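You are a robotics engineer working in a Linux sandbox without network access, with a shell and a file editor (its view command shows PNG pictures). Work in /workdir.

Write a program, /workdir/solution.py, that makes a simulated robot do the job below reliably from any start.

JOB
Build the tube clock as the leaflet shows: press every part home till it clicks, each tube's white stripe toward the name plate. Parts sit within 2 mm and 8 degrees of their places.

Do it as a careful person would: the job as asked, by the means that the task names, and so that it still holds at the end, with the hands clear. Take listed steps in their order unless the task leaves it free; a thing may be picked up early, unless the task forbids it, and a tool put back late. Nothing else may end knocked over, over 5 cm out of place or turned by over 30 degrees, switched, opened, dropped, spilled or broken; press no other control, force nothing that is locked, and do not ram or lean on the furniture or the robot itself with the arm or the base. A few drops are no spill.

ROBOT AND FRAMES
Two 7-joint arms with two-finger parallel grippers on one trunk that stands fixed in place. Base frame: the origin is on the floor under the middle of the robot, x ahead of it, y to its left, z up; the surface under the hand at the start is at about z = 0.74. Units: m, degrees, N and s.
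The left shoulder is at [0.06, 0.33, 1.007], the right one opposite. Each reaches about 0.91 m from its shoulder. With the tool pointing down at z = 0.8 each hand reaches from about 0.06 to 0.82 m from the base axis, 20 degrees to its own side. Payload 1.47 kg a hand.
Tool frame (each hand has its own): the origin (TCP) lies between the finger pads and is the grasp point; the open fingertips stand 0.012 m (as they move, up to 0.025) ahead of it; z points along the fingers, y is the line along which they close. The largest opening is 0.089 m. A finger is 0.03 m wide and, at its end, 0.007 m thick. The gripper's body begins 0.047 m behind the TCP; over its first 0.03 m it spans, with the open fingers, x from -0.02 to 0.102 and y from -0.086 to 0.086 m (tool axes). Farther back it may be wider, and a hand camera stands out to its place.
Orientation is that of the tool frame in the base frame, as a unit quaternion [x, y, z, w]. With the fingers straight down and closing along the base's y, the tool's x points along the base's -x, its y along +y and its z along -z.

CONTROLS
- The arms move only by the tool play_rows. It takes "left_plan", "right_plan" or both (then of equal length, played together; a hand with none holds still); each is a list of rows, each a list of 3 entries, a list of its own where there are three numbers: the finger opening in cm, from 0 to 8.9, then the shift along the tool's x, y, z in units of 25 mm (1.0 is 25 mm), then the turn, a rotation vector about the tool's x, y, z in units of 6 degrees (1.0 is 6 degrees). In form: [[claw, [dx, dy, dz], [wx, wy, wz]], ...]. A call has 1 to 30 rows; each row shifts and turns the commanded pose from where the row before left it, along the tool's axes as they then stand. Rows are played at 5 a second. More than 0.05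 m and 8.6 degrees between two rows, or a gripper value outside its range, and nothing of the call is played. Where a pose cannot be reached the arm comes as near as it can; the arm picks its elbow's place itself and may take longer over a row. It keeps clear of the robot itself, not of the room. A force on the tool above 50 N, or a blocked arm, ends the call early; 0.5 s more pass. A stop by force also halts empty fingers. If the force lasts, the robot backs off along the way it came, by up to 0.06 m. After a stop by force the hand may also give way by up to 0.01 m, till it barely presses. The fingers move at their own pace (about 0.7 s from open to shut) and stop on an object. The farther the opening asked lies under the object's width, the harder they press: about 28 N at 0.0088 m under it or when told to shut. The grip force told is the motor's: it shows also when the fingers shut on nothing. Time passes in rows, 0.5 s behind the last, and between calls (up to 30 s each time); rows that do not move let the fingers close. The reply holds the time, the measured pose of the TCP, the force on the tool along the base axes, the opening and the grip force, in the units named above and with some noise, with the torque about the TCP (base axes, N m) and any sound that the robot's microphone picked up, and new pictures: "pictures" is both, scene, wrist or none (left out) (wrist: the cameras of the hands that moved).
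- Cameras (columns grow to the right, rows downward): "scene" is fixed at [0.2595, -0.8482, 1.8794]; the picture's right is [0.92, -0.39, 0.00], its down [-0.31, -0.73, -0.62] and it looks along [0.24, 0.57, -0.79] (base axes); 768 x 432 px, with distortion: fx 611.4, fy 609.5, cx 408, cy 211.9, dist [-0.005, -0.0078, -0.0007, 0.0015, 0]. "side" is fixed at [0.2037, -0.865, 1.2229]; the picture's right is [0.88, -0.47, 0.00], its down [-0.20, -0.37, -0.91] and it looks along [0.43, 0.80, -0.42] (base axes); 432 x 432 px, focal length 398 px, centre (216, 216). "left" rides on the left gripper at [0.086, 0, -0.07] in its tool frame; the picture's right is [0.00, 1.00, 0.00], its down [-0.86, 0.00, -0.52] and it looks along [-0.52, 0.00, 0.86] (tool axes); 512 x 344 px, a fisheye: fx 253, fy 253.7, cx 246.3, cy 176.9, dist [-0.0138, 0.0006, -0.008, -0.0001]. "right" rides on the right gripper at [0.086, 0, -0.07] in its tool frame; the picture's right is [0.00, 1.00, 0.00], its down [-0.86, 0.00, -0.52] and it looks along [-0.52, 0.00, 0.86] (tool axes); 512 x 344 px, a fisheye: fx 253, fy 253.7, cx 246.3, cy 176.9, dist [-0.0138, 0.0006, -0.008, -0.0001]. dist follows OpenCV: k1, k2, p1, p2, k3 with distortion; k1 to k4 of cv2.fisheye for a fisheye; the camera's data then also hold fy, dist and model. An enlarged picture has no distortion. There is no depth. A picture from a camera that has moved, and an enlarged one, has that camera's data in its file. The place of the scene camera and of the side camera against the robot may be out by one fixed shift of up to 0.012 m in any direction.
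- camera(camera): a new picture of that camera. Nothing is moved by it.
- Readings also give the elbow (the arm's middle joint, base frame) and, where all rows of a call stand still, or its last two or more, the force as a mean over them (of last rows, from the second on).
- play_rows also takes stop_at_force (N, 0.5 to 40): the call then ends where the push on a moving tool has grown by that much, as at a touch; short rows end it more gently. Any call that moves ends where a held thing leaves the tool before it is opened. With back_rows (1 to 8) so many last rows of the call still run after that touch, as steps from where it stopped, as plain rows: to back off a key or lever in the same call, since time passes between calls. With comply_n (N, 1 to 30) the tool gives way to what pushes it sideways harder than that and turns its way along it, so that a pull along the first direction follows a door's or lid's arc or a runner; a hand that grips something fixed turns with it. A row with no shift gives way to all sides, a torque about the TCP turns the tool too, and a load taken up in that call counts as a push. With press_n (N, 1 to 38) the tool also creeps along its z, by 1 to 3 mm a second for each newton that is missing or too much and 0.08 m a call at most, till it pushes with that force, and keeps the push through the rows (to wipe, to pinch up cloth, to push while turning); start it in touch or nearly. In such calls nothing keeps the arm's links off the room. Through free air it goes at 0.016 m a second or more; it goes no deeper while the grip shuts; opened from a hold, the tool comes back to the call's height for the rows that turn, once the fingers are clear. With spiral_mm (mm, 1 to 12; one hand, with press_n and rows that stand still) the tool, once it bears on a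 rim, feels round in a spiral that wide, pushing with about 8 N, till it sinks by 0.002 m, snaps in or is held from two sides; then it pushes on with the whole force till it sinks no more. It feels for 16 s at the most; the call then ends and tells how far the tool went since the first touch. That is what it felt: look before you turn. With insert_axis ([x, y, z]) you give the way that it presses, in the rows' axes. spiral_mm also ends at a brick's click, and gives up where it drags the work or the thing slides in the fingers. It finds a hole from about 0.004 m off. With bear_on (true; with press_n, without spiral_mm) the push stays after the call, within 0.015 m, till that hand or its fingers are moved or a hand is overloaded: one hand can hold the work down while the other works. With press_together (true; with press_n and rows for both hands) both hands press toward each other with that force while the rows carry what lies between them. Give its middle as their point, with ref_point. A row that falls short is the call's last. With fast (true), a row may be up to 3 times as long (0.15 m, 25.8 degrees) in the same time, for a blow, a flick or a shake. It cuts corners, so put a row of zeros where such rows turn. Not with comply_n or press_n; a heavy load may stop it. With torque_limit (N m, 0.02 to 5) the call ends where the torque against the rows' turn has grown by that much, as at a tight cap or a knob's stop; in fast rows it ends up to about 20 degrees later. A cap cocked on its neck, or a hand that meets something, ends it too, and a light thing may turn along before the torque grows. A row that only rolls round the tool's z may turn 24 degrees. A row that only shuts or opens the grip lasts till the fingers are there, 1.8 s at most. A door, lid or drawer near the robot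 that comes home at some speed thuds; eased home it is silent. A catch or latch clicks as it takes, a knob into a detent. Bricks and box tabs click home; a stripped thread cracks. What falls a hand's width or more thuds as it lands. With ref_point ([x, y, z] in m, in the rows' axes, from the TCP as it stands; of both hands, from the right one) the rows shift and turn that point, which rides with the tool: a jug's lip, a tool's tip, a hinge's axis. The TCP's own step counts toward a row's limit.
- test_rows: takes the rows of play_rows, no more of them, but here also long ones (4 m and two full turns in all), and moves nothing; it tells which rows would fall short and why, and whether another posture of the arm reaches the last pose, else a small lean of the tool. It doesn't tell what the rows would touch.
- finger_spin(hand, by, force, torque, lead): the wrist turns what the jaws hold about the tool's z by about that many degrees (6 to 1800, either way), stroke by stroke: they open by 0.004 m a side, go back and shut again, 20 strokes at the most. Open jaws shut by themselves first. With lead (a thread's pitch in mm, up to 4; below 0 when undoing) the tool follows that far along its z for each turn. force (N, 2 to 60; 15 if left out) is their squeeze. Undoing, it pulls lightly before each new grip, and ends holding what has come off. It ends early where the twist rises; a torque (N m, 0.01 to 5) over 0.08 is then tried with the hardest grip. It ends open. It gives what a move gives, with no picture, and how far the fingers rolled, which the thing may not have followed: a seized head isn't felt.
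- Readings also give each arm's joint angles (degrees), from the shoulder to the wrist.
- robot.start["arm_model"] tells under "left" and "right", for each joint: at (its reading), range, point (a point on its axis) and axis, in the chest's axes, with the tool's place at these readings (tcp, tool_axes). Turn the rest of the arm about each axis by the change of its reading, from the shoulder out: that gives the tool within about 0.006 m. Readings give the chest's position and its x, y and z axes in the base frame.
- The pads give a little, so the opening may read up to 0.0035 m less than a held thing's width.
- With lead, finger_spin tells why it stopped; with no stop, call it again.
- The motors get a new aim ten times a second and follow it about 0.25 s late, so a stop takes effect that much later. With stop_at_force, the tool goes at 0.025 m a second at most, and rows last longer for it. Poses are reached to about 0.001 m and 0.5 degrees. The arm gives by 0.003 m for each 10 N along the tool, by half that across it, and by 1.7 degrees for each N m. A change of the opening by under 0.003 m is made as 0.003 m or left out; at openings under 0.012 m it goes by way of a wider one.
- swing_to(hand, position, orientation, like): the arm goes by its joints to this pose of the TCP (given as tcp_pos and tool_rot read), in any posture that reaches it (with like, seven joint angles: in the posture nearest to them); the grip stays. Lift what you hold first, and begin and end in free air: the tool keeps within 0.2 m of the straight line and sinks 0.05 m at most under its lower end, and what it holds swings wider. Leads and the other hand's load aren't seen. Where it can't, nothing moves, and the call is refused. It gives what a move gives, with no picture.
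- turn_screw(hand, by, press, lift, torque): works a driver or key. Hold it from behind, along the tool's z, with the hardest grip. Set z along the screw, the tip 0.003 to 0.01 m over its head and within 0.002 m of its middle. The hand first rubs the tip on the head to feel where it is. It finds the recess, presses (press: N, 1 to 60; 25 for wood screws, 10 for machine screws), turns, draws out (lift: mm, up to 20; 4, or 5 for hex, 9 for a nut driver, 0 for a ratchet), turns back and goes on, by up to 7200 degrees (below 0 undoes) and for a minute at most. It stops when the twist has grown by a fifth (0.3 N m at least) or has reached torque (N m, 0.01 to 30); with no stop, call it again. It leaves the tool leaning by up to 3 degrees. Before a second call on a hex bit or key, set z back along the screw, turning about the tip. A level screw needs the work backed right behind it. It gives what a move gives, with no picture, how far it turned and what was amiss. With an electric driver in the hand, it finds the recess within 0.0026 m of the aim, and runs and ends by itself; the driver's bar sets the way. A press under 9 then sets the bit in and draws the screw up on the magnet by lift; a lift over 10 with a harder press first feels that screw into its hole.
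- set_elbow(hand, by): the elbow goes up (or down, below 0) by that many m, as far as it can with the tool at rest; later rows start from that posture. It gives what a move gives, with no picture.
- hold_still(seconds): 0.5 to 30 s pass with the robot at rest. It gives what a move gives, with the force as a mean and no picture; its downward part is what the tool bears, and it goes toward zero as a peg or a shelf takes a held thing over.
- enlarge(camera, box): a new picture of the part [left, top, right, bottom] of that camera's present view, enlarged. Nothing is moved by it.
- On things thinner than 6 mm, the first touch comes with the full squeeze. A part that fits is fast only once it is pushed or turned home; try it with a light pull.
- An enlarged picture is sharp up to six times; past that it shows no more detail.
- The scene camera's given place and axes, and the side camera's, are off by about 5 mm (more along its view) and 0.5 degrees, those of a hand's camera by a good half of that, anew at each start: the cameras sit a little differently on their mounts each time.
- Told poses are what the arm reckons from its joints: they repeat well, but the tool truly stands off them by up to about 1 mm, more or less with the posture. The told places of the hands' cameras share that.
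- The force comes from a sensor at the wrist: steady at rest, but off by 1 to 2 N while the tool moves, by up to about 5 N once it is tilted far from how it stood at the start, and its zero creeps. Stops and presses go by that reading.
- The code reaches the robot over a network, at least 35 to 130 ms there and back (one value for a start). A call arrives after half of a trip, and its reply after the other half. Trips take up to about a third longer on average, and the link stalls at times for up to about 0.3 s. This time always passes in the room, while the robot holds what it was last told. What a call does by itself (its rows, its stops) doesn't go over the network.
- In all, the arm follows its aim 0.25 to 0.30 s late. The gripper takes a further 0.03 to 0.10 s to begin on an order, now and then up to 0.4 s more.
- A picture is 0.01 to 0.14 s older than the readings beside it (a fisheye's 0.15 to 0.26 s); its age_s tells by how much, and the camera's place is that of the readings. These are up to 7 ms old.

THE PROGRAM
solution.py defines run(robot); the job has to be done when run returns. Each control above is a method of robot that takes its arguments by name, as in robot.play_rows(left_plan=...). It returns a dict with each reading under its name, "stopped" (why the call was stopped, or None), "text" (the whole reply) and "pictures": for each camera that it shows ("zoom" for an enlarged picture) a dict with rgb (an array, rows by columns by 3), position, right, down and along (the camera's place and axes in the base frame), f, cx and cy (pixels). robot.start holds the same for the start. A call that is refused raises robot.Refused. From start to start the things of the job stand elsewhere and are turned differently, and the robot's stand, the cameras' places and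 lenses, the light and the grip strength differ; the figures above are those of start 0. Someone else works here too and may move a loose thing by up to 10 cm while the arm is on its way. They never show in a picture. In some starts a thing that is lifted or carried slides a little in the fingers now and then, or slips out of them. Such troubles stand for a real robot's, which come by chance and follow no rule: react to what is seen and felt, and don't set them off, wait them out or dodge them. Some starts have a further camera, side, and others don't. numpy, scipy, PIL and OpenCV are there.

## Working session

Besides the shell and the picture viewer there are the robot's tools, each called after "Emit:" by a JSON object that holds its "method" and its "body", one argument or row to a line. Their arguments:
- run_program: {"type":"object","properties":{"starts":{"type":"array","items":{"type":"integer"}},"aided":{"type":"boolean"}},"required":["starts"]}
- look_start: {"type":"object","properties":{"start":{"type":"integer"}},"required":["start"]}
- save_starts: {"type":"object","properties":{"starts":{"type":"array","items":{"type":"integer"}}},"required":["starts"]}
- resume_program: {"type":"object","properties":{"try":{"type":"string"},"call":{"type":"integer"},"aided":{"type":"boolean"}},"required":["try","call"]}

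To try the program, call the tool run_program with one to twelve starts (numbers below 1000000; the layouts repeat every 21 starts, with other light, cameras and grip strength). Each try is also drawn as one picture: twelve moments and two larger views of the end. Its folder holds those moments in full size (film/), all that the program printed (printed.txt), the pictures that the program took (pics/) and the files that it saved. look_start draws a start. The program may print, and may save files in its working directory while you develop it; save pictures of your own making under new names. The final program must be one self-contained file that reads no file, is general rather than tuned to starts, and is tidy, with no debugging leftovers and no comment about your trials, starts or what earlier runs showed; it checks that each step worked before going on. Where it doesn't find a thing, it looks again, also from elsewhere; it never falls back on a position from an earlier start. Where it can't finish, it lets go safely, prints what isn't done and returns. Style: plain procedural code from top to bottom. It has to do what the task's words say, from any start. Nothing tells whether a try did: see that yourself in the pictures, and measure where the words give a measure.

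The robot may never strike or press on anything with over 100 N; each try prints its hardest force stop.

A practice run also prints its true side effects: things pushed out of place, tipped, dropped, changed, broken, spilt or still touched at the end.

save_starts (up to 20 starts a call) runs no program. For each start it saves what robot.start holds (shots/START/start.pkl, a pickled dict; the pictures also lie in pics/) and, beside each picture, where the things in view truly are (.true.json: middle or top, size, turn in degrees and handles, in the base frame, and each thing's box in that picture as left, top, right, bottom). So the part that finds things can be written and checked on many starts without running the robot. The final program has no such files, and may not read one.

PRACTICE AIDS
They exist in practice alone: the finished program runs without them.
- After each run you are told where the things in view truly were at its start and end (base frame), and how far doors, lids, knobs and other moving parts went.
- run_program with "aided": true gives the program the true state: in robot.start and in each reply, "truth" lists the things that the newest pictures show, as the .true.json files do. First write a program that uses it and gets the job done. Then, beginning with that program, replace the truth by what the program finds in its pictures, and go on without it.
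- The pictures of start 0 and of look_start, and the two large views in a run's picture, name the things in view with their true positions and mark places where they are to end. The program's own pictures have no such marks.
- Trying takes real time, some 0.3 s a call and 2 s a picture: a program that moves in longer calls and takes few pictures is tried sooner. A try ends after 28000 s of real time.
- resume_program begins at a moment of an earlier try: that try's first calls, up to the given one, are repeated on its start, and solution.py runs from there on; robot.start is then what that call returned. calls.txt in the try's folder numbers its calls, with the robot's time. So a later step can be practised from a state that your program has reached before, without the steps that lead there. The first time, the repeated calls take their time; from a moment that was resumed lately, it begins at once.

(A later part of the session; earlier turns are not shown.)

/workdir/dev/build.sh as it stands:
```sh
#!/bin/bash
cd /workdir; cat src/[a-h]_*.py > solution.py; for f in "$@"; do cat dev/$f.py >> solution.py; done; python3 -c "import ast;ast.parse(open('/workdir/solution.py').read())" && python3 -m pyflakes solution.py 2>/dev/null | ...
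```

```bash
cd /workdir; cat src/f_world.py src/g_plan.py
```

```text
# ---------------------------------------------------------------- what is where

WORLD = {"plinth": None, "measured": False, "seated": [], "setbacks": 0}
# Where the TCP goes to look over the table (ahead, to its own side), and how far the tool leans there.
VIEWS = ((0.4, 0.45, 45), (0.68, 0.42, 35), (0.66, 0.12, 35), (0.41, 0.08, 45))
WORK_AREA = (np.abs(GRID[..., 0] - 0.64) < 0.32) & (np.abs(GRID[..., 1]) < 0.7)
# Scores of a wide view above which a tall part is taken to stand there.
LIKELY = {"hood": 0.2, "lamp": -0.7, "tube": -0.1}


def untraced(solids, pose):
    return [(colour, place(pose, corners), False) for colour, corners, _ in solids]


def assembly():
    """The plinth with the parts that sit on it, as one thing."""
    return SHAPES["plinth"] + [solid for kind, seat in WORLD["seated"] for solid in untraced(SHAPES[kind], seat)]


def widened(heights, margin):
    return cv2.dilate(heights, cv2.getStructuringElement(cv2.MORPH_ELLIPSE, (2 * round(margin / CELL) + 1,) * 2))


def footprint(solids, pose, margin):
    """A map of a thing's heights over the table, widened by a margin."""
    heights = np.zeros(GRID.shape[:2], np.float32)
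    for _, corners, _ in sorted(untraced(solids, pose), key=lambda solid: solid[1][:, 2].max()):
        hull = cv2.convexHull(np.stack(cell_of(corners)[::-1], 1).astype(np.int32))
        cv2.fillConvexPoly(heights, hull, corners[:, 2].max() - TABLE_Z)
    return widened(heights, margin)


def surface():
    """The points of the table and the plinth on which a part may lie."""
    return GRID + footprint(assembly(), WORLD["plinth"], 0)[..., None] * Z


def discount_plinth(picture):
    """A weighed picture in which the colours that belong on the plinth count as bare ground."""
    labels = draw_solids(picture, assembly(), WORLD["plinth"], picture["free"].shape)
    rows, columns = np.nonzero(labels)
    evidence = picture["evidence"].copy()
    layers = np.array([LAYER[colour] for colour, _, _ in assembly()])
    expected = evidence[layers[labels[rows, columns] - 1], rows, columns]
    evidence[:, rows, columns] = (evidence[:, rows, columns] - 1.3 * expected.clip(0)).clip(-1.5)
    evidence[LAYER["table"], rows, columns] = evidence[LAYER["ground"], rows, columns] = expected.clip(max=0.4)
    return dict(picture, evidence=evidence, surface=surface(), cells={})


def map_heights(pictures):
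    """How high things stand on the table: racks and small things by a rule of thumb, large ones as steep slopes."""
    bare = table_map(pictures, "table", 8)
    bare[footprint(SHAPES["plinth"], WORLD["plinth"], 0.014) > 0] = 1
    covered = (bare < -1.1).astype(np.uint8)
    large = cv2.morphologyEx(covered, cv2.MORPH_OPEN, np.ones((35, 35), np.uint8))
    wood = cv2.morphologyEx((table_map(pictures, "wood", 15) > 0).astype(np.uint8), cv2.MORPH_OPEN, np.ones((4, 4), np.uint8))
    wood = cv2.morphologyEx(wood, cv2.MORPH_CLOSE, np.ones((9, 9), np.uint8))
    WORLD["fixed"] = np.maximum(0.015 * wood, 0.02 * large + 2.5 * CELL * cv2.distanceTransform(large, cv2.DIST_L2, 3))
    WORLD["loose"] = np.maximum(0.02 * covered * (1 - widened(wood, 0.006)), 0.0005 * (bare < -0.5))


def note_part(kind, pose):
    WORLD["loose"] = np.maximum(WORLD["loose"], footprint(SHAPES[kind], pose, 0.002))


def forget_part(kind, pose):
    """Take a part out of the map of obstacles, and its place out of the lists of finds."""
    under = footprint(SHAPES[kind], pose, 0.006)
    blobs = cv2.connectedComponents((WORLD["loose"] > 0).astype(np.uint8))[1]
    WORLD["loose"][np.isin(blobs, blobs[under > 0]) & (widened(under, 0.014) > 0)] = 0
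    spot = middle_of(SHAPES[kind], pose)
    for other, finds in WORLD["finds"].items():
        finds[:] = [(score, find) for score, find in finds
                    if np.hypot(*(middle_of(SHAPES[other], find) - spot)[:2]) > (0.05 if other == "hood" else 0.015)]


def calibrate(robot, hand):
    """Measure the plinth from three sides, and from this how the hand's camera sits on its mount."""
    arm, plinth, pictures = ARMS[hand], WORLD["plinth"], []
    outward = heading(plinth[:3, 3] - arm["points"][0])
    for side, along in (-120, 0.03), (0, -0.03), (120, 0):
        tool = shift(*place(plinth, [along, 0, 0.15 + along])) @ tool_down(outward + side)
        travel(robot, hand, shift(*overhead(hand, tool)[:2, 3] - tool[:2, 3]) @ tool)
        pictures.append(close_up(robot, hand, corners_of(SHAPES["plinth"], plinth), 0))
    seen = [match([weigh_colours(picture, 2)], assembly(), [plinth], 0.015)[1] for picture in pictures]
    plinth = shift(*np.mean(seen, 0)[:3, 3]) @ spin(Z, heading(np.mean(seen, 0)[:3, 0]))
    fix = shift(*np.mean([(plinth - pose)[:3, 3] @ picture["mount"][:3, :3] for pose, picture in zip(seen, pictures)], 0))
    rings = [(colour, corners, traced and len(corners) > 4) for colour, corners, traced in assembly()]
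    for solids, reach in (rings, 4), (assembly(), 1):
        views = [remount(picture, fix) for picture in pictures]
        plinth, share, more = fit_pose(views, solids, plinth, [3, 3, 0, 0, 0, 2], reach, [2, 2, 3, 0.3, 0.3, 0.3])
        fix = fix @ more
    if share < 0.5:
        raise Setback("the plinth could not be measured")
    WORLD["plinth"], arm["fix"] = plinth, arm["fix"] @ fix


def find_plinth(robot, pictures):
    """Find the plinth in wide views, and measure it unless it stands where it stood."""
    score, plinth = search(pictures, "plinth", assembly(), WORK_AREA, 2)[0]
    if WORLD["measured"]:
        known = WORLD["plinth"]
        if score < rank(best_views(pictures, known[:3, 3]), assembly(), [known], 0.008)[0][0] + 0.08:
            return
    if score < -0.4:
        raise Setback("the plinth is not to be seen")
    WORLD.update(plinth=plinth, measured=False)
    for hand in HANDS[::-1]:
        calibrate(robot, hand)
    WORLD["measured"] = True


def survey(robot, kinds):
    """Look over the table with both hands for the plinth, the parts still needed and what is in the way.

    After repeated setbacks the views are taken from other places."""
    pictures, aslant = [], (0, 0, 1, -1)[WORLD["setbacks"] % 4]
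    for hand in HANDS:
        set_opening(robot, hand, 0.089)
        for ahead, aside, lean in VIEWS:
            position = shift(ahead, (aside + 0.07 * aslant) * SIDE[hand], 1.03)
            travel(robot, hand, position @ tool_down(-15 * aslant * SIDE[hand], lean))
            pictures.append(weigh_colours(wide_view(robot, hand)))
    find_plinth(robot, pictures)
    map_heights(pictures)
    pictures = [discount_plinth(picture) for picture in pictures]
    # After a setback any part may have fallen over, or onto the plinth.
    troubled = WORLD["setbacks"] > 0
    allowed = WORK_AREA & (WORLD["fixed"] < 0.03) & ((footprint(SHAPES["plinth"], WORLD["plinth"], 0.004) == 0) | troubled)
    WORLD["finds"] = {kind: search(pictures, kind, SHAPES[kind], allowed, kinds.count(kind) + 5, troubled or kind == "lamp")
                      for kind in dict.fromkeys(kinds)}
    for kind, least in LIKELY.items():
        for score, pose in WORLD["finds"].get(kind, [])[:kinds.count(kind)]:
            if score > least:
                note_part(kind, pose)


# ---------------------------------------------------------------- planning grasps

IMPOSSIBLE = 1000
LIFT = 0.09
SOCKET_HEIGHT = 0.0305
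ALL_ROUND = range(0, 360, 15)
# These parts settle upright by themselves when they are let go at a tilt.
SQUAT = (*MODULES, "knob")
SYMMETRY = {"hood": (0, 180), "knob": ALL_ROUND, "lamp": ALL_ROUND}


def grip(start, end, width, directions, floor=1.5, ceiling=999, lean=-1, cost=0, roll=0):
    """A way to hold a part, in mm and degrees in its own frame.

    start, end: the line that the pads touch. directions: where the hand's camera may face.
    floor, ceiling: the heights between which the fingers stay. lean: the most at which it can still be pressed home.
    cost: how little the grip is liked. roll: how far it is turned about the part's length."""
    return {"line": np.linspace(start, end, 12) * MM, "width": width * MM, "span": np.array([floor, ceiling]) * MM,
            "turns": [spin(X, roll) @ spin(Z, direction) for direction in directions], "lean": lean, "cost": cost,
            "margin": (5 if start[2] == end[2] else 2) * MM}


def module_grips(kind, x, y, width, top):
    """A module is pressed home by its tallest component, and can be moved by the edges of its board too."""
    length = MODULES[kind][1]
    return [grip((x, y, 7.6), (x, y, top), width, (0, 180), floor=8.5, lean=10),
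            grip((1 - length / 2, 0, 6.8), (length / 2 - 1, 0, 6.8), 23, (0, 180), cost=8),
            grip((0, -10.5, 6.8), (0, 10.5, 6.8), length, (90, 270), cost=8)]


GRIPS = {
    "timer": module_grips("timer", -2, 1.8, 18, 13.6), "logic": module_grips("logic", -7, 1.6, 17, 15.6),
    "buzzer": module_grips("buzzer", 0, 2, 16, 16.5), "power": module_grips("power", -6, 1.5, 17, 18),
    "hood": [grip((0, 0, 4), (0, 0, 26), 40, (0, 180), floor=4, lean=10)],
    "knob": [grip((0, 0, 0), (0, 0, 15), 22, ALL_ROUND, lean=20)],
    "lamp": [grip((0, 0, 9), (0, 0, 25), 11, ALL_ROUND, floor=9, lean=60),
             grip((0, 0, 7), (0, 0, 25), 11, ALL_ROUND, lean=60, cost=5),
             grip((0, 0, 26), (0, 0, 39), 8, ALL_ROUND, floor=26, lean=60, cost=25)],
    # The glass has twelve facets, and sits best in the fingers when held across two of them.
    "tube": [grip((0, 0, 28), (0, 0, 54), 18.5, range(15, 360, 30), floor=28, lean=20),
             grip((0, 0, 28), (0, 0, 54), 18.5, (0, 180), floor=28, cost=3)],
}
# Grips that leave the top of a part free for the other hand, whose fingertips stay above HEAD_FLOOR.
FOOT_GRIPS = {
    **dict.fromkeys(MODULES, [grip((0, 0, 0), (0, 0, 6), 20.6, (0, 180), floor=-99, ceiling=5.8)]),
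    "knob": [grip((0, 0, 0), (0, 0, 7), 22, range(0, 360, 30), floor=-99, ceiling=6.3)],
    "hood": [grip((x, 0, 2), (x, 0, 26), 40, (0, 180), floor=-99) for x in (-50, 50)]
    + [grip((x, -20, 13), (x, 20, 13), 26.3, (0, 180), floor=-99, roll=90) for x in (-75, 75)],
}
HEAD_FLOOR = 9 * MM
MEETING = shift(0.48, 0, 1.1)


def lay_pads(way, turn, pose, ground):
    """The tool's pose in the part's frame that covers a grip's line best at a given turn, and the length covered."""
    tip, outside = tip_reach(way["width"]), way["width"] / 2 + 0.013
    across, deep = np.meshgrid(np.linspace(-12, 12, 9) * MM, np.arange(-8, 25, 0.5) * MM)
    origins = way["line"].mean(0) - place(turn, np.stack([across.ravel(), 0 * deep.ravel(), tip - deep.ravel()], 1))
    corners = origins[:, None] + place(turn, list(product((-0.015, 0.015), (-outside, outside), (tip, tip - 0.03))))
    floor, ceiling = way["span"]
    clear = ((floor < corners[..., 2]) & (corners[..., 2] < ceiling) & (place(pose, corners)[..., 2] > ground + 1.5 * MM)).all(1)
    line = (way["line"] - origins[:, None]) @ turn[:3, :3]
    inside = np.minimum(0.015 - np.abs(line[..., 0]), 0.015 - np.abs(line[..., 2] - tip + 0.015))
    cover = clear * np.clip(inside / way["margin"], 0, 1).mean(1) * np.linalg.norm(way["line"][-1] - way["line"][0])
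    best = np.argmax(cover - 0.05 * np.abs(across.ravel()) - 0.001 * deep.ravel())
    return shift(*origins[best]) @ turn, cover[best]


def rough_grasps(kind, pose):
    """Grasps right across a part however it lies, also off its middle or shallow, to get it out of a tight spot."""
    corners, found = corners_of(SHAPES[kind], pose), []
    for direction in ALL_ROUND:
        local = place(spin(Z, -direction), corners)
        (_, width, height), middle = np.ptp(local, axis=0), (local.min(0) + local.max(0)) / 2
        for lean, aside, share in product((0, 20, 40), (0, -6, 6, -11, 11), (0.1, 0.35, 0.6)) if width < 0.06 else []:
            tool = spin(Z, direction) @ shift(*middle) @ tool_down(0, lean) @ shift(aside * MM, 0, -tip_reach(width))
            tips = place(tool, [[side, 0, tip_reach(width)] for side in (-0.015, 0.015)])
            tool = raised(tool, corners[:, 2].min() + max(1.5 * MM, share * height) - tips[:, 2].min())
            found.append((30 + 600 * width + 0.5 * lean + abs(aside) + 40 * share, inverse(pose) @ tool, width))
    return found


def grasps(kind, pose, aim):
    """The ways to take a part where it rests, each as cost, tool pose in the part's frame and width."""
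    ground, pressing, found = max(TABLE_Z, lowest(SHAPES[kind], pose)), aim == "seat", []
    if ground > TABLE_Z + 0.018:
        ground = max(ground, TABLE_Z + SOCKET_HEIGHT)
    for way in FOOT_GRIPS.get(kind, []) if aim == "hand over" else GRIPS[kind]:
        for start in way["turns"]:
            askew = abs((pose @ start)[2, 1])
            for lean in range(-180, 180, 5) if askew < (0.2 if pressing else 0.6) else []:
                turn = start @ tool_down(0, lean)
                slant = 180 - tilt_of(pose @ turn)
                if slant < 58 and not (pressing and abs(lean) > way["lean"]):
                    grasp, cover = lay_pads(way, turn, pose, ground)
                    if cover > 2 * MM:
                        cost = way["cost"] + 0.3 * slant + 50 * askew + 0.4 * abs(lean) * pressing + 0.06 / cover
                        found.append((cost, grasp, way["width"]))
    return sorted(found + (rough_grasps(kind, pose) if aim == "as it lies" else []), key=lambda entry: entry[0])


@cache
def hand_points(gap):
    """Points all over the gripper, the closer together the nearer to the fingertips."""
    points = []
    for _, corners, _ in hand_solids(gap):
        low, high = corners.min(0), corners.max(0)
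        step = 3 * MM if high[2] > -0.01 else 8 * MM
        grid = np.stack(np.meshgrid(*(np.linspace(a, b, int((b - a) / step) + 2) for a, b in zip(low, high))), -1)
        points.append(grid[((grid == low) | (grid == high)).any(-1)])
    return np.concatenate(points)


def obstacles():
    """Maps of the heights to keep above, with wider and wider margins, each with the cost of not doing so."""
    heights = np.max([WORLD["fixed"], WORLD["loose"], footprint(assembly(), WORLD["plinth"], 0)], 0).astype(np.float32)
    return [(cost, widened(heights, margin) + TABLE_Z) for cost, margin in ((IMPOSSIBLE, 0), (25, 0.002), (10, 0.006), (4, 0.016))]


def clearance(points, heights):
    return np.min(points[:, 2] - heights[cell_of(points)])


def effort(hand, tool, gap, maps):
    """The cost of a tool pose, from the arm's stretch and the room round the hand."""
    stretch = np.linalg.norm(place(tool, WRIST) - ARMS[hand]["points"][0])
    if not 0.27 < stretch < 0.725:
        return IMPOSSIBLE
    points = place(tool, hand_points(gap))
    cells = cell_of(points)
    crowding = sum(cost for cost, heights in maps if (heights[cells] > points[:, 2]).any())
    return crowding + 20 * abs(stretch - 0.5) + 300 * max(0, stretch - 0.68, 0.35 - stretch)


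def outlook(hand, tool):
    """The pose from which the camera sees, past the fingers, the place that a tool pose works on."""
    back = tool @ shift(-0.04, 0, -LIFT)
    return drawn_in(hand, raised(back, max(0, tool[2, 3] + LIFT - back[2, 3])), WRIST, 0.69)


def can_reach(hand, tool, maps):
    """Whether the arm gets to a pose with its wrist joint clear of the table and what stands on it."""
    joints = joints_for(hand, tool)
    return joints is not None and clearance(arm_chain(hand, joints)[1][5] + WRIST_UNDERSIDE, maps[0][1]) > 0


def can_visit(hand, tool, maps):
    return (effort(hand, tool, 0.05, maps[:2]) < IMPOSSIBLE
            and all(can_reach(hand, pose, maps) for pose in (tool, overhead(hand, tool))))


def can_work(hand, tool, maps):
    return can_visit(hand, outlook(hand, tool), maps) and all(can_reach(hand, raised(tool, up), maps) for up in (0, LIFT))


def head_grasp(kind):
    """The grasp by which a hand takes a part over from the other, and its width."""
    way = GRIPS[kind][0]
    return shift(*way["line"][0, :2], HEAD_FLOOR + tip_reach(way["width"])) @ tool_down(0), way["width"]


def meeting(hand, kind, grasp):
    """A pose in which a hand can offer a part to the other, or None."""
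    second, turn = head_grasp(kind)[0], np.eye(4)
    ways = [(grasp - second)[:3, 2], grasp[:3, 0]]
    turn[:3, :3] = Rotation.align_vectors([-SIDE[hand] * Y, Z], ways, weights=[100, 1])[0].as_matrix()
    for roll in 0, 45, -45, 90, -90, 135, -135, 180:
        pose = MEETING @ spin(Y, roll) @ turn
        if all(joints_for(holder, pose @ hold @ shift(z=-back)) is not None
               for holder, hold in ((hand, grasp), (OTHER[hand], second)) for back in (0, LIFT)):
            return pose
    return None


def attitude(kind, pose, grasp, aim):
    """How a part is let go at the origin, for each of the aims: "seat", "upright", "hand over" and "as it lies"."""
    if aim == "as it lies":
        return resting(SHAPES[kind], pose, np.zeros(3))
    if aim == "upright" and tilt_of(pose) > 45 and kind in SQUAT:
        lean = heading([-grasp[2, 2], grasp[2, 0]])
        return resting(SHAPES[kind], grasp @ spin(Y, -np.clip(lean, -25, 25)) @ inverse(grasp), np.zeros(3))
    return np.eye(4)


def best_move(kind, pose, aim, places, maps):
    """The cheapest way to carry a part to one of the places, which come with costs of their own, or None."""
    least, move, passing = IMPOSSIBLE, None, aim == "hand over"
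    for cost, grasp, width in grasps(kind, pose, aim) if places else []:
        turn = attitude(kind, pose, grasp, aim)
        letting_go = turn @ (head_grasp(kind)[0] if passing else grasp)
        slant = 180 - tilt_of(letting_go)
        if aim != "seat":
            cost += 0.005 * slant ** 2
        for hand in HANDS if cost < least and slant < 62 else []:
            # After setbacks chance has a say, so that the same way is not tried over and over.
            taking = cost + effort(hand, pose @ grasp, width + 0.012, maps) + 6 * WORLD["setbacks"] * RANDOM.random()
            if taking >= least:
                continue
            placer = OTHER[hand] if passing else hand
            totals = np.array([taking + extra + effort(placer, at @ letting_go, width + 0.006, maps) for extra, at in places])
            if totals.min() >= least or not can_work(hand, pose @ grasp, maps) or passing and meeting(hand, kind, grasp) is None:
                continue
            for k in totals.argsort()[:6]:
                if totals[k] < least and can_work(placer, places[k][1] @ letting_go, maps):
                    least = totals[k] - 1
                    move = {"hand": hand, "kind": kind, "grasp": grasp, "width": width, "aim": aim, "target": places[k][1] @ turn}
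    return move


def free_places(kind, pose, hand, maps):
    """Roomy places on the table for a part to wait at, handy for an arm, each with its cost."""
    room = CELL * cv2.distanceTransform((maps[0][1] <= np.float32(TABLE_Z)).astype(np.uint8), cv2.DIST_L2, 3)
    needed = max(0.03, np.linalg.norm(np.ptp(corners_of(SHAPES[kind], np.eye(4)), axis=0)) / 2)
    stretch = np.linalg.norm((GRID - ARMS[hand]["points"][0])[..., :2], axis=-1)
    cost = (500 * np.maximum(0, needed + 0.05 - room) + 400 * np.maximum(0, np.abs(stretch - 0.5) - 0.1)
            + 20 * np.linalg.norm(GRID - pose[:3, 3], axis=-1))
    cost[(room < needed) | (GRID[..., 0] < 0.37 + needed) | ~WORK_AREA] = IMPOSSIBLE
    spots = []
    while len(spots) < 5 and cost.min() < IMPOSSIBLE:
        spots.append((cost.min(), GRID[np.unravel_index(cost.argmin(), cost.shape)]))
        cost[np.linalg.norm(GRID - spots[-1][1], axis=-1) < 0.12] = IMPOSSIBLE
    return [(cost, shift(*spot) @ spin(Z, yaw)) for cost, spot in spots for yaw in range(0, 360, 30)]


def plan_move(kind, pose, seat, ready):
    """The next move for a part: to its seat if it is ready and that can be done, else to a better place on the table."""
    maps, hand = obstacles(), nearest_hand(seat[:3, 3])
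    seats = [(0, seat @ spin(Z, yaw)) for yaw in SYMMETRY.get(kind, (0,))] if ready else []
    handy, lying = free_places(kind, pose, hand, maps), resting(SHAPES[kind], pose, np.zeros(3))
    anywhere = handy + [(cost + 30, at) for cost, at in free_places(kind, pose, OTHER[hand], maps)]
    aims = {"seat": seats, "upright": handy if tilt_of(pose) < 140 else [], "hand over": anywhere if tilt_of(pose) > 45 else []}
    for aim, places in aims.items():
        move = best_move(kind, pose, aim, places, maps)
        if not move and places and tilt_of(pose) > 70:
            onward = (entry for entry in handy if best_move(kind, entry[1] @ lying, aim, places, maps))
            move = best_move(kind, pose, "as it lies", list(islice(onward, 6)), maps)
        if move:
            return move
    move = best_move(kind, pose, "as it lies", anywhere, maps)
    if not move:
        raise Setback(f"there is no way to take the {kind}")
    return move
```

```bash
cd /workdir; cat src/h_job.py; cat dev/log.py dev/judge.py dev/drop.py dev/skip.py dev/sum.sh dev/dl.sh dev/lg.sh
```

```text
# ---------------------------------------------------------------- handling parts

STEPS = ([(kind, shift(x * MM, 0.027, 0.0236)) for kind, (x, _, _) in MODULES.items()]
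         + [("hood", shift(0, 0.027, 0.0236))] + [("knob", shift(x * MM, 0.027, 0.03)) for x in KNOB_XS]
         + [("lamp", shift(x * MM, -0.026, 0.0245)) for x in LAMP_XS]
         + [("tube", shift(x * MM, -0.026, 0.024)) for x in TUBE_XS])
# The score of a close-up above which it shows the part.
SURE = 0.3


def steps_left():
    return STEPS[len(WORLD["seated"]):]


def measure(pictures, kind, pose):
    """A part's exact pose from close-ups, and the share of its outline that agrees."""
    leaning = 10 < tilt_of(pose) < 80 and len(pictures) > 1
    turning = 0 if kind in ROUND and tilt_of(pose) < 5 else 4
    slack = np.r_[np.abs(pose[:3, :3].T @ np.diag([3, 3, 3 * leaning])).sum(1), turning * np.abs(pose[2, :3])]
    return fit_pose(pictures, SHAPES[kind], pose, slack + leaning * np.array([0, 0, 0, 5, 5, 0]), 2.5)[:2]


def weigh_close_up(picture):
    return discount_plinth(weigh_colours(picture, 2))


def stands(kind, pose):
    """Whether a part stands upright on the table."""
    return tilt_of(pose) < 1 and abs(pose[2, 3] - TABLE_Z) < MM


def identify(pictures, kind, spot):
    """Try the ways in which a part may rest near a spot against close-ups. Gives the best one's score and exact pose."""
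    solids, weighed, found = SHAPES[kind], [weigh_close_up(picture) for picture in pictures], []
    ways = ways_to_rest(kind, spot, True)
    for _, rough in rank(weighed, solids, ways, 0.015)[:8]:
        score, rough = match(weighed, solids, [rough], 0.0046)
        found.append((score, *measure(pictures, kind, rough)))
    score, pose, _ = max(found, key=lambda entry: entry[0] + entry[2])
    if len(pictures) > 1 and WORLD["setbacks"]:
        askew = max((match_freely(weighed, solids, rough) for _, rough in rank(weighed[-1:], solids, ways, 0.015)[:8]),
                    key=lambda entry: entry[0])
        if askew[0] > score + 0.4 or score < SURE:
            score, pose = askew[0] - 0.15, askew[1]
    if kind == "knob":
        pose = knob_by_bore(pictures, pose)
    if kind in ROUND and tilt_of(pose) > 1:
        pose = pose @ spin(Z, heading(pose[2, :2]))
    if score > SURE and not stands(kind, pose):
        # What seems to be a fallen part may be another part that stands.
        spot = GRID[cell_of(middle_of(solids, pose))]
        for other in {other for other, _ in steps_left()} - {kind}:
            if match(weighed, SHAPES[other], ways_to_rest(other, spot, False), 0.01)[0] > score + 0.2:
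                return -np.inf, pose
    return score, pose


def examine(robot, kind, pose):
    """Look at a part from near by, and from more sides after a setback or if it has fallen or hides its stripe.

    Gives its pose, or None if it is not there, and whether all is known to seat it."""
    solids, maps, pictures, score = SHAPES[kind], obstacles(), [], 0
    spot = surface()[cell_of(middle_of(solids, pose))]
    hand = nearest_hand(spot)
    outward = heading(spot - ARMS[hand]["points"][0])
    first = (heading(-pose[:3, 1]) if kind == "tube" else outward) + 75 * max(0, WORLD["setbacks"] - 1)
    looks = [(first + turn, 0) for turn in (0, 120, -120, 60, -60, 180, 90, -90, 30, -30, 150, -150)]
    for side, lean in looks + [(outward, 30), (outward, 50)]:
        height = max(spot[2] + 0.01, corners_of(solids, pose)[:, 2].max() - 0.055)
        tool = shift(*spot[:2], height) @ tool_down(side, lean) @ shift(0.045, 0, -0.12)
        if lean and pictures or not can_visit(hand, tool, maps):
            continue
        travel(robot, hand, tool)
        if ARMS[hand]["opening"] < 0.04:
            set_opening(robot, hand, 0.05)
        pictures = pictures[-1:] + [close_up(robot, hand, corners_of(solids, pose), 0.025)]
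        score, pose = identify(pictures, kind, spot)
        if len(pictures) < 2 and (score > -0.4 if WORLD["setbacks"] else score > SURE and not stands(kind, pose)):
            continue
        if score < SURE or kind != "tube" or not stands(kind, pose):
            break
        for picture in pictures:
            stripe = stripe_heading(picture, measure([picture], kind, pose)[0])
            if stripe is not None:
                return shift(*pose[:3, 3]) @ spin(Z, stripe + 90), True
    return pose if score >= SURE else None, kind == "lamp" or kind != "tube" and stands(kind, pose)


def find_part(robot, kind):
    """Go through the likeliest finds of a kind until one proves right."""
    finds = WORLD["finds"][kind]
    while len(finds) > (0 if WORLD["setbacks"] else 2):
        _, guess = finds.pop(0)
        pose, ready = examine(robot, kind, guess)
        if pose is not None:
            forget_part(kind, guess)
            forget_part(kind, pose)
            return pose, ready
    raise Setback(f"no {kind} is where it was seen")


def take_hold(robot, move, pose):
    """Shut the fingers on a part, and note how it looks in them."""
    hand, kind, grasp, width = (move[key] for key in ("hand", "kind", "grasp", "width"))
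    arm = ARMS[hand]
    set_opening(robot, hand, 0)
    if abs(arm["gap"] - width + 0.5 * MM) > (3 * MM if move["aim"] == "seat" else 0.6 * width):
        raise Setback(f"the fingers did not get the {kind}")
    x, _, z = (inverse(arm["tool"]) @ pose @ grasp)[:3, 3]
    held = shift(x, 0, z) @ inverse(grasp)
    pinch = shift(*place(arm["tool"], (tip_reach(width) - 0.006) * Z)) @ spin(Z, heading(arm["tool"][:3, 1]) + 90)
    picture = close_up(robot, hand, corners_of(SHAPES[kind], arm["tool"] @ held), 0.015)
    points, angles = learn_marks(picture, SHAPES[kind], arm["tool"] @ held)
    if len(points) < 30:
        raise Setback(f"the {kind} does not show in the fingers")
    arm["load"] = dict(move, width=arm["gap"], held=held, taken=held, clicked=False, pinch=inverse(arm["tool"]) @ pinch,
                       marks=place(inverse(pinch) @ arm["tool"] @ held, points), angles=angles)


def pick(robot, move, pose):
    """Make sure that a part is still in its place, take it and lift it."""
    hand, kind, grasp = move["hand"], move["kind"], move["grasp"]
    arm, solids = ARMS[hand], SHAPES[kind]
    travel(robot, hand, outlook(hand, pose @ grasp))
    set_opening(robot, hand, move["width"] + 0.012)
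    picture = close_up(robot, hand, corners_of(solids, pose))
    score, rough = match([weigh_close_up(picture)], solids, [pose], 0.004)
    if score < (SURE if stands(kind, pose) else -0.2):
        raise Setback(f"the {kind} has moved")
    pose, _ = measure([picture], kind, shift(*middle_of(solids, rough) - middle_of(solids, pose)) @ pose)
    goal = pose @ grasp
    move_straight(robot, hand, raised(goal, LIFT))
    move_straight(robot, hand, raised(goal, 0.04))
    move_straight(robot, hand, goal, 0.01, stop_at_force=4)
    if arm["tool"][2, 3] > goal[2, 3] + 2.5 * MM:
        raise Setback(f"the fingers met something at the {kind}")
    take_hold(robot, dict(move, refuge=pose), pose)
    if kind in ("lamp", "tube") and 10 < tilt_of(pose) < 70:
        move_straight(robot, hand, shift(*0.025 * pose[:3, 2]) @ arm["aim"], 0.005)
    move_straight(robot, hand, raised(arm["aim"], goal[2, 3] + LIFT - arm["aim"][2, 3]), 0.02)


def hand_over(robot, move):
    """Pass a fallen part from the hand that holds its foot to the other hand. Gives the move that is left."""
    giver, taker, pose = move["hand"], OTHER[move["hand"]], meeting(move["hand"], move["kind"], move["grasp"])
    grasp, width = head_grasp(move["kind"])
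    onward = dict(move, hand=taker, grasp=grasp, width=width, refuge=move["target"])
    travel(robot, giver, pose @ move["grasp"])
    ARMS[taker]["parked"] = False
    try:
        swing(robot, taker, pose @ grasp @ shift(z=-LIFT))
        set_opening(robot, taker, width + 0.014)
        move_straight(robot, taker, pose @ grasp, 0.01, stop_at_force=4)
        take_hold(robot, onward, pose)
    finally:
        idle = giver if ARMS[taker]["load"] else taker
        ARMS[idle]["load"] = None
        set_opening(robot, idle, width + 0.016)
        move_straight(robot, idle, ARMS[idle]["aim"] @ shift(z=-LIFT), 0.015)
        park(robot, idle)
    return onward


def check_hold(robot, hand):
    """Follow how the part has slid, tipped or twisted in the fingers since it was taken. Gives how far it sank (mm)."""
    arm = ARMS[hand]
    load = arm["load"]
    spread = np.array([0.7, 0.3, 4, 0.3, 4, 8 if load["kind"] in ("timer", "buzzer") else 0.3])
    picture = close_up(robot, hand, corners_of(SHAPES[load["kind"]], arm["tool"] @ load["taken"]), 0.015)
    slide, clearness = follow_marks(picture, load["marks"], load["angles"], arm["tool"] @ load["pinch"], spread)
    slide[np.abs(slide) < [2.5 if load["kind"] == "hood" else 1, 1, 0.8, 2, 1.8, 1.5]] = 0
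    slide *= clearness > 0.2
    load["held"] = load["pinch"] @ nudge(slide) @ inverse(load["pinch"]) @ load["taken"]
    return -slide[2]


def carry(robot, hand, goal):
    """Take the part in the hand to a tool pose: straight and just over what is on the table, or else by a swing."""
    arm, path = ARMS[hand], joint_path(hand, goal)
    points = np.r_[hand_points(0.05), corners_of(SHAPES[arm["load"]["kind"]], arm["load"]["held"])]
    heights = obstacles()[-1][1]
    rise = max(0, 0.02 - min(clearance(place(pose, points), heights) for pose in path))
    path = [raised(pose, rise) for pose in path]
    if rise > 0.045 or any(joints_for(hand, pose) is None for pose in path[::3]):
        travel(robot, hand, goal)
    else:
        play(robot, hand, path + [goal])


def release(robot, hand):
    """Open the fingers a little and draw them up. A part that has clicked counts as seated from here on."""
    arm = ARMS[hand]
    if arm["load"] and arm["load"]["clicked"]:
        WORLD["seated"].append(steps_left()[0])
    arm["load"] = None
    if arm["opening"] == 0:
        set_opening(robot, hand, arm["gap"] + 0.007)
    move_straight(robot, hand, raised(arm["aim"], np.clip(SWING_Z - arm["aim"][2, 3], 0, LIFT)), 0.02)


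def set_down(robot, hand, target):
    """Put the part in the hand on the table."""
    load = ARMS[hand]["load"]
    carry(robot, hand, raised(target @ inverse(load["held"]), LIFT))
    move_straight(robot, hand, raised(target @ inverse(load["held"]), 0.035), stop_at_force=4)
    check_hold(robot, hand)
    move_straight(robot, hand, raised(target @ inverse(load["held"]), 0.01), 0.005, stop_at_force=4)
    move_straight(robot, hand, raised(target @ inverse(load["held"]), -0.003), 0.002, stop_at_force=3)
    release(robot, hand)


def locate_plinth(robot, hand, seat):
    """Measure the plinth afresh around a seat, past the part in the hand."""
    arm, plinth = ARMS[hand], WORLD["plinth"]
    picture = close_up(robot, hand, place(plinth @ seat, [[x, y, 0] for x in (-0.06, 0.06) for y in (-0.06, 0.06)]), 0)
    solids = assembly() + untraced(SHAPES[arm["load"]["kind"]], inverse(plinth) @ arm["tool"] @ arm["load"]["held"])
    plinth, share, _ = fit_pose([picture], solids, plinth, [2, 2, 0, 0, 0, 1], 3)
    if share < 0.6:
        rough = match([weigh_colours(picture, 2)], assembly(), [WORLD["plinth"]], 0.015)[1]
        second = fit_pose([picture], solids, rough, [3, 3, 0, 0, 0, 2], 4)
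        plinth, share = max((plinth, share), second[:2], key=lambda fit: fit[1])
    if share < 0.4:
        raise Setback("the plinth is not where it was")
    WORLD["plinth"] = plinth


def wiggle(tool, centre, radius, yaw):
    """Poses that lead a held part round a small level circle while they rock it about its upright axis."""
    angles = np.arange(1, 13) * np.pi / 4
    return [shift(reach * np.cos(angle), reach * np.sin(angle)) @ turned_about(centre, yaw * np.sin(angle * 4 / 3)) @ tool
            for angle, reach in zip(angles, radius * np.r_[0.6, np.ones(9), 0.6, 0])]


def push_in(robot, hand, home):
    """Push the held part into its seat till it clicks, feeling for it if need be, and hard only once it sinks."""
    arm = ARMS[hand]
    load, centre = arm["load"], home[:3, 3]
    down = {"insert_axis": (-arm["tool"][2, :3]).tolist()} if tilt_of(arm["tool"]) < 177 else {}

    def entered():
        return load["clicked"] or (arm["tool"] @ load["held"])[2, 3] < centre[2] + 3.2 * MM

    def push(force, poses=None):
        yielding = {} if poses else {"comply_n": 2}
        play(robot, hand, poses or [arm["aim"]] * 6, press_n=force, bear_on=True, **down, **yielding)

    def feel_for_key():
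        """Turn a tube either way till the flat of its base drops into the socket."""
        straight = arm["aim"]
        for way in 1, -1:
            for yaws in [[yaw] * 2 for yaw in range(3, 22, 3)] + [[14, 7, 0, 0]]:
                if not entered():
                    level = raised(straight, arm["aim"][2, 3] - straight[2, 3])
                    push(8, [turned_about(centre, way * yaw) @ level for yaw in yaws])

    push(8)
    # The pin strips of a module need a firm push right from the rim.
    force = 16 if load["kind"] in MODULES else 9
    if load["kind"] in MODULES and not entered():
        push(force)
    for radius in 0.8 * MM, 1.5 * MM:
        if not entered():
            push(force, wiggle(arm["aim"], centre, radius, 3 if load["kind"] == "tube" else 0.6))
        if load["kind"] == "tube" and radius < MM:
            feel_for_key()
    for force in 20, 26, 32:
        if entered() and not load["clicked"]:
            push(force)
    play(robot, hand, [arm["aim"]] * 8, press_n=2, comply_n=1, **down)


def press_home(robot, hand, target):
    """Bring the part in the hand to its seat and press it in till it clicks."""
    arm = ARMS[hand]
    load, seat = arm["load"], inverse(WORLD["plinth"]) @ target
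    view = outlook(hand, shift(*0.02 * WORLD["plinth"][:3, 1]) @ target @ inverse(load["held"]))
    carry(robot, hand, view)
    for _ in range(3):
        locate_plinth(robot, hand, seat)
        home = WORLD["plinth"] @ seat
        for height in LIFT, 0.04:
            move_straight(robot, hand, raised(home @ inverse(load["held"]), height))
        if check_hold(robot, hand) > 2.5 and load["kind"] in MODULES:
            raise Setback(f"the {load['kind']} has slid too far in the fingers to be pressed")
        for height, pace in (0.025, 0.008), (0.015 if load["kind"] == "knob" else 0.01, 0.005):
            move_straight(robot, hand, raised(home @ inverse(load["held"]), height), pace, stop_at_force=5)
        push_in(robot, hand, home)
        if load["clicked"]:
            return release(robot, hand)
        move_straight(robot, hand, raised(arm["aim"], 0.015), 0.005)
        move_straight(robot, hand, raised(arm["aim"], LIFT - 0.02))
        move_straight(robot, hand, view)
    WORLD["misfit"] = load["kind"]
    raise Setback(f"the {load['kind']} did not click in")


def install(robot, kind, seat):
    """Find a part, move it on till it can be taken properly, and seat it."""
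    pose, ready = find_part(robot, kind)
    # A part that keeps giving trouble where it is goes to a free place first.
    ready = ready and WORLD["setbacks"] < 3
    # Pictures hardly tell which way up the smoked hood is, so one that would not go on is taken to be upside down.
    if WORLD.pop("misfit", None) == "hood" and stands(kind, pose):
        pose, ready = resting(SHAPES[kind], pose @ spin(X, 180), pose[:3, 3]), False
    for _ in range(6):
        move = plan_move(kind, pose, WORLD["plinth"] @ seat, ready)
        pick(robot, move, pose)
        if move["aim"] == "seat":
            return press_home(robot, move["hand"], move["target"])
        if move["aim"] == "hand over":
            move = hand_over(robot, move)
        set_down(robot, move["hand"], move["target"])
        pose, ready = examine(robot, kind, move["target"])
        if pose is None:
            break
    raise Setback(f"the {kind} did not come within reach")


def clear_hands(robot):
    """Put back what a hand still holds, and draw the hands up."""
    for hand, arm in ARMS.items():
        if arm["load"] and not arm["load"]["clicked"] and arm["gap"] > 4 * MM:
            arm["load"]["width"] = arm["gap"]
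            move_straight(robot, hand, raised(arm["aim"], max(0, TABLE_Z + 0.13 - arm["aim"][2, 3])), 0.02)
            set_down(robot, hand, arm["load"]["refuge"])
        elif arm["load"] or arm["aim"][2, 3] < TABLE_Z + 0.11:
            release(robot, hand)


def run(robot):
    learn_arms(robot.start)
    while steps_left() and WORLD["setbacks"] < 8:
        try:
            clear_hands(robot)
            survey(robot, [kind for kind, _ in steps_left()])
            for kind, seat in steps_left():
                install(robot, kind, seat)
                WORLD["setbacks"] = 0
        except (Setback, robot.Refused) as trouble:
            print("Setback:", trouble)
            WORLD["setbacks"] += 1
    for _ in range(3):
        try:
            clear_hands(robot)
            for hand in HANDS:
                park(robot, hand)
        except (Setback, robot.Refused) as trouble:
            print("Setback:", trouble)
    print("Not done: " + ", ".join(kind for kind, _ in steps_left()) if steps_left() else "The clock is built.")


import pickle, time as _time
np.set_printoptions(precision=2,suppress=True,linewidth=200)
_S={'n':0,'t':0,'f':None,'step':''}
def LOG(*a):
    if _S['f'] is None: _S['f']=open('log.txt','w')
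    print('%6.1f'%_S['t'],*a,file=_S['f'],flush=True)
def six(T): return np.r_[T[:3,3]*1000,turn_vector(T)]
def _wrap(name):
    def deco(g):
        f=globals()[name]
        globals()[name]=lambda *a,**k: g(f,*a,**k)
    return deco
@_wrap('take_readings')
def _(f,r):
    _S['t']=r.get('time',_S['t']); return f(r)
def _keep(z,tag,**kw):
    _S['n']+=1; pickle.dump(dict({k:v for k,v in z.items() if k not in('layers','cells','evidence')},**kw),open('%03d_%s.pkl'%(_S['n'],tag),'wb'))
@_wrap('close_up')
def _(f,robot,hand,*a,**k):
    import sys
    who=sys._getframe(2).f_code.co_name
    who={'take_hold':'grip'}.get(who,who)
    z=f(robot,hand,*a,**k); A=ARMS[hand]
    _keep(z,who[:6]+'_'+_S['step'],tool=A['tool'],gap=A['gap'],load=A['load'],plinth=WORLD['plinth'],seated=list(WORLD['seated'])); return z
@_wrap('wide_view')
def _(f,robot,hand):
    z=f(robot,hand); _keep(z,'wide'); return z
@_wrap('search')
def _(f,pics,kind,*a):
    _S['quiet']=1; r=f(pics,kind,*a); _S['quiet']=0
    LOG(' search',kind,' '.join('%.2f(%.3f,%.3f%s)'%(s,*middle_of(SHAPES[kind],p)[:2],' t%.0f'%tilt_of(p) if tilt_of(p)>5 else '') for s,p in r)); return r
@_wrap('match')
def _(f,*a):
    r=f(*a)
    import sys
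    if not _S.get('quiet'): LOG('  match %.2f #%d'%(r[0],_S['n']),r[1][:3,3]*1000,'yaw %.0f tilt %.0f'%(heading(r[1][:3,0]),tilt_of(r[1])))
    return r
@_wrap('fit_pose')
def _(f,pics,solids,pose,*a):
    r=f(pics,solids,pose,*a)
    if not _S.get('quiet'): LOG('  fit %.2f #%d'%(r[1],_S['n']),six(inverse(pose)@r[0]),six(r[2]) if len(a)>2 else '')
    return r
@_wrap('stripe_heading')
def _(f,*a):
    r=f(*a); LOG('  stripe',r); return r
@_wrap('plan_move')
def _(f,kind,pose,*a):
    t=_time.process_time(); m=f(kind,pose,*a)
    LOG(' PLAN',kind,m['hand'],'slant %.0f w%.0f'%(180-tilt_of(pose@m['grasp']),m['width']*1000),m['aim']+('' if m['aim']=='seat' else ' %s tilt %.0f'%(m['target'][:2,3],tilt_of(m['target']))),'grasp',six(m['grasp'])[:3],'%.1fs'%(_time.process_time()-t)); return m
@_wrap('install')
def _(f,robot,kind,seat):
    _S['step']=kind; LOG('=====',kind,seat[0,3])
    try: return f(robot,kind,seat)
    except Exception as e:
        LOG('!!!!!',repr(e)); k=(kind,round(seat[0,3],3)); _S[k]=_S.get(k,0)+1
        if _S.get('skip') and _S[k]>=5: LOG('SKIP',k); clear_hands(robot); WORLD['seated'].append((kind,seat)); return
        raise
@_wrap('push_in')
def _(f,robot,hand,home):
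    _S['home']=home; _S['line']=''
    try: r=f(robot,hand,home)
    finally: _S['home']=None; LOG('  PUSH',_S['step'],hand[0],_S['line'])
    return r
@_wrap('play')
def _(f,robot,hand,poses,**o):
    r=f(robot,hand,poses,**o); A=ARMS[hand]
    if _S.get('home') is not None and A['load']:
        e=(inverse(WORLD['plinth'])@A['tool']@A['load']['held']-inverse(WORLD['plinth'])@_S['home'])[:3,3]*1000
        _S['line']+=' %s%s:%.1f(%.1f,%.1f)%s%s'%('' if 'comply_n' in o else 'w' if len(poses)>5 else 'y',o.get('press_n'),e[2],e[0],e[1],r.get('heard') or '',' STOP '+r['stopped'].split('): ')[-1][:28] if r['stopped'] else '')
    elif r['stopped'] or r.get('heard'): LOG('  stop',str(r['stopped'])[:75],r.get('heard'),'z %.4f gap %.4f'%(A['tool'][2,3],A['gap']),r[hand+'_ft_force'])
    return r
@_wrap('pick')
def _(f,robot,m,pose):
    f(robot,m,pose); A=ARMS[m['hand']]; LOG('  picked gap %.1f'%(A['gap']*1000),six(A['load']['held']@m['grasp'])[:3])
@_wrap('identify')
def _(f,pics,kind,spot):
    _S['quiet']=1
    try: r=f(pics,kind,spot)
    finally: _S['quiet']=0
    LOG('  ident %.2f #%d'%(r[0],_S['n']),r[1][:3,3]*1000,'yaw %.0f tilt %.0f'%(heading(r[1][:3,0]),tilt_of(r[1]))); return r
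@_wrap('follow_marks')
def _(f,*a):
    r=f(*a); LOG('  SLIDE' if (np.abs(r[0])>[1,1,1.5,2,1.8,1.5]).any() else '  hold',_S['step'],'#%d %.2f'%(_S['n'],r[1]),np.round(r[0],1)); return r
@_wrap('clear_hands')
def _(f,robot):
    try: return f(robot)
    except Exception as e: LOG('!!!!! in clear_hands',repr(e)); raise
@_wrap('survey')
def _(f,robot,k):
    try: return f(robot,k)
    except Exception as e: LOG('!!!!! in survey',repr(e)); raise
@_wrap('travel')
def _(f,robot,hand,goal):
    import sys
    if sys._getframe(2).f_code.co_name=='carry': LOG('  SWUNG',_S['step'])
    return f(robot,hand,goal)


KIND={'clock plinth':'plinth','logic module':'logic','timer module':'timer','power module':'power','buzzer module':'buzzer','smoked hood':'hood','brass knob':'knob','dot lamp':'lamp','glow tube':'tube'}
@_wrap('run')
def _(f,robot):
    try: f(robot)
    finally:
        T=robot.camera(camera='scene').get('truth')
        if T:
            P=[t for t in T if 'plinth' in t['name']][0]; P0=[t for t in robot.start['truth'] if 'plinth' in t['name']][0]
            F=shift(*P['centre'][:2],TABLE_Z)@spin(Z,P['yaw']); out='JUDGE plinth moved %.0f mm %.0f deg;'%(1000*np.hypot(*(np.array(P['centre'])-P0['centre'])[:2]),wrap(P['yaw']-P0['yaw']))
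            for kind,seat in STEPS:
                ts=[t for t in T if KIND.get(t['name'])==kind]
                if not ts: out+=' %s?'%kind; continue
                t=min(ts,key=lambda t:np.hypot(*(place(inverse(F),t['centre'])-seat[:3,3])[:2])); e=(place(inverse(F),t['centre'])-seat[:3,3])*1000
                dz=(t['foot_top_z'][0]-TABLE_Z-seat[2,3])*1000; yaw=wrap(t['yaw']-P['yaw'])
                if kind=='hood': yaw=wrap(2*yaw)/2
                if kind in('knob','lamp'): yaw=0
                bad=np.hypot(*e[:2])>2 or abs(dz)>2 or abs(yaw)>5 or t['tilt']>3
                out+=' %s%s(%.0f,%.0f,%.0f,%d)'%('BAD-' if bad else '',kind[:2],*e[:2],dz,yaw) if bad or kind=='tube' else ''
            LOG(out)


_D={'done':set(),'rng':None}
STEPS[:]=STEPS[:8]+STEPS[9:10]
MODES=['plinth','plinth','plinth','rack']
def _truth(robot,kind,near=None):
    T=robot.camera(camera='scene').get('truth') or []
    return ['(%.3f,%.3f z%.0f t%.0f y%.0f)'%(*t['centre'][:2],1000*(t['foot_top_z'][0]-TABLE_Z),t['tilt'],t['yaw']) for t in T if KIND.get(t['name'])==kind and (kind not in ROUND or t['tilt']>3 or kind=='knob')]
@_wrap('set_down')
def _(f,robot,hand,target):
    k=ARMS[hand]['load']['kind']; f(robot,hand,target); LOG('  TRUE after set_down',*_truth(robot,k))
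@_wrap('press_home')
def _(f,robot,hand,target):
    n=len(WORLD['seated']); A=ARMS[hand]; kind=A['load']['kind']
    if n in _D['done']: return f(robot,hand,target)
    _D['done'].add(n)
    rng=_D['rng']=_D['rng'] or np.random.default_rng(int(abs(robot.start['left_tcp_pos'][0]+robot.start['pictures']['scene']['f'])*1e4))
    mode=rng.choice(MODES)
    maps=obstacles()
    for _ in range(200):
        if mode in('table','low'):
            pl=free_places('hood' if kind=='hood' else 'tube',shift(0.6,0.3*SIDE[hand],0.74),hand,maps); p=pl[12*rng.integers(min(2,len(pl)//12))][1][:3,3]
            out=heading(p-A['points'][0])
            goal=shift(*p[:2],0.89 if kind!='hood' else 0.9)@tool_down(out,rng.uniform(70,105))@spin(Z,rng.choice([0,90,-90,150,-150]) if kind!='hood' else rng.choice([90,-90]))
            if mode=='low': goal=shift(*p[:2],0.81)@tool_down(out,25)
        else:
            if mode=='plinth': p=place(WORLD['plinth'],[rng.uniform(-0.12,0.12),rng.uniform(-0.05,0.05),0])
            else: c=GRID[(np.abs(WORLD['fixed']-0.015)<1e-4)&WORK_AREA&(GRID[...,0]<0.8)]; p=c[rng.integers(len(c))]
            goal=shift(*p[:2],0.87+0.03*(kind=='tube'))@tool_down(heading(p-A['points'][0])+rng.uniform(-90,90),rng.uniform(0,8))
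        if joints_for(hand,goal) is not None and joints_for(hand,overhead(hand,goal)) is not None: break
    else: LOG('no drop pose'); return f(robot,hand,target)
    travel(robot,hand,goal); A['load']=None; set_opening(robot,hand,0.06); robot.hold_still(seconds=2)
    move_straight(robot,hand,raised(A['aim'],0.08)); robot.hold_still(seconds=2)
    LOG('DROP',kind,mode,p[:2],*_truth(robot,kind))
    raise Setback('dropped on purpose')

@_wrap('find_part')
def _(f,robot,kind):
    if kind in ROUND and len(WORLD['seated']) in _D['done']:
        T=[t for t in robot.camera(camera='scene').get('truth') or [] if KIND.get(t['name'])==kind]
        T0=[t for t in robot.start['truth'] if KIND.get(t['name'])==kind]
        still=[t for t in T if any(np.hypot(*(np.array(t['centre'])-u['centre'])[:2])<0.005 for u in T0)]
        F=WORLD['finds'][kind]; F[:]=[e for e in F if all(np.hypot(*(middle_of(SHAPES[kind],e[1])-t['centre'])[:2])>0.015 for t in still)]
    return f(robot,kind)
@_wrap('hand_over')
def _(f,robot,move):
    r=f(robot,move); LOG('  PLAN handed over gap %.1f'%(1000*ARMS[r['hand']]['gap'])); return r


_S['skip']=1
#!/bin/bash
# usage: sum.sh run_number
for d in /workdir/runs/$1_start*; do echo "## ${d##*/} $(tail -1 $d/calls.txt)"; grep -h "!!!!!\|SKIP\|SLIDE\|JUDGE\|PUSH" $d/log.txt | grep -v "PUSH [a-z]* .  8:[-0-9.(,)]* \(16:[-0-9.(,)]* \)\?[0-9]*:[-0-9.(,)]*snap 2:" | sed 's/(\([-0-9.]*,[-0-9.]*\))//g; s/  */ /g' | cut -c1-${2:-200}; done
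#!/bin/bash
# drop log: from each DROP to the next PUSH
for d in /workdir/runs/$1; do echo "## ${d##*/}"; awk '/DROP/{on=1} on&&/DROP|ident|PLAN|TRUE|!!!|SKIP|SWUNG|PUSH/{print} /PUSH.*snap|SKIP/{on=0}' $d/log.txt | grep -v "on purpose" | sed -E 's/grasp \[.*\]//; s/([0-9]{3})\.[0-9]*( |\])/\1\2/g; s/ +/ /g; s/Setback//; s/^ ?[0-9.]+ //; s/PUSH.*snap.*/CLICK/; s/\([-0-9.]*,[-0-9.]*\)//g; s/yaw /y/; s/tilt /t/; s/ident /i/; s/PLAN [a-z]* /P /; s/ [0-9.]+s$//; s/TRUE after set_down/TRUE/; s/slant /s/' | tr '\n' ';' | sed 's/;DROP/\nDROP/g'; echo; done
#!/bin/bash
# lg.sh run from_time to_time : compact log
awk -v a=$2 -v b=$3 '$1>=a&&$1<=b' /workdir/runs/$1/log.txt | grep -v "search\| fit \| hold " | sed -E 's/ +/ /g; s/\[ /[/g; s/([0-9]{3})\.[0-9]*( |\])/\1\2/g' | cut -c1-${4:-150}
```

```bash
cd /workdir; cp -r src dev/src_027; dev/build.sh log skip judge drop
```

```text
1639 solution.py
```

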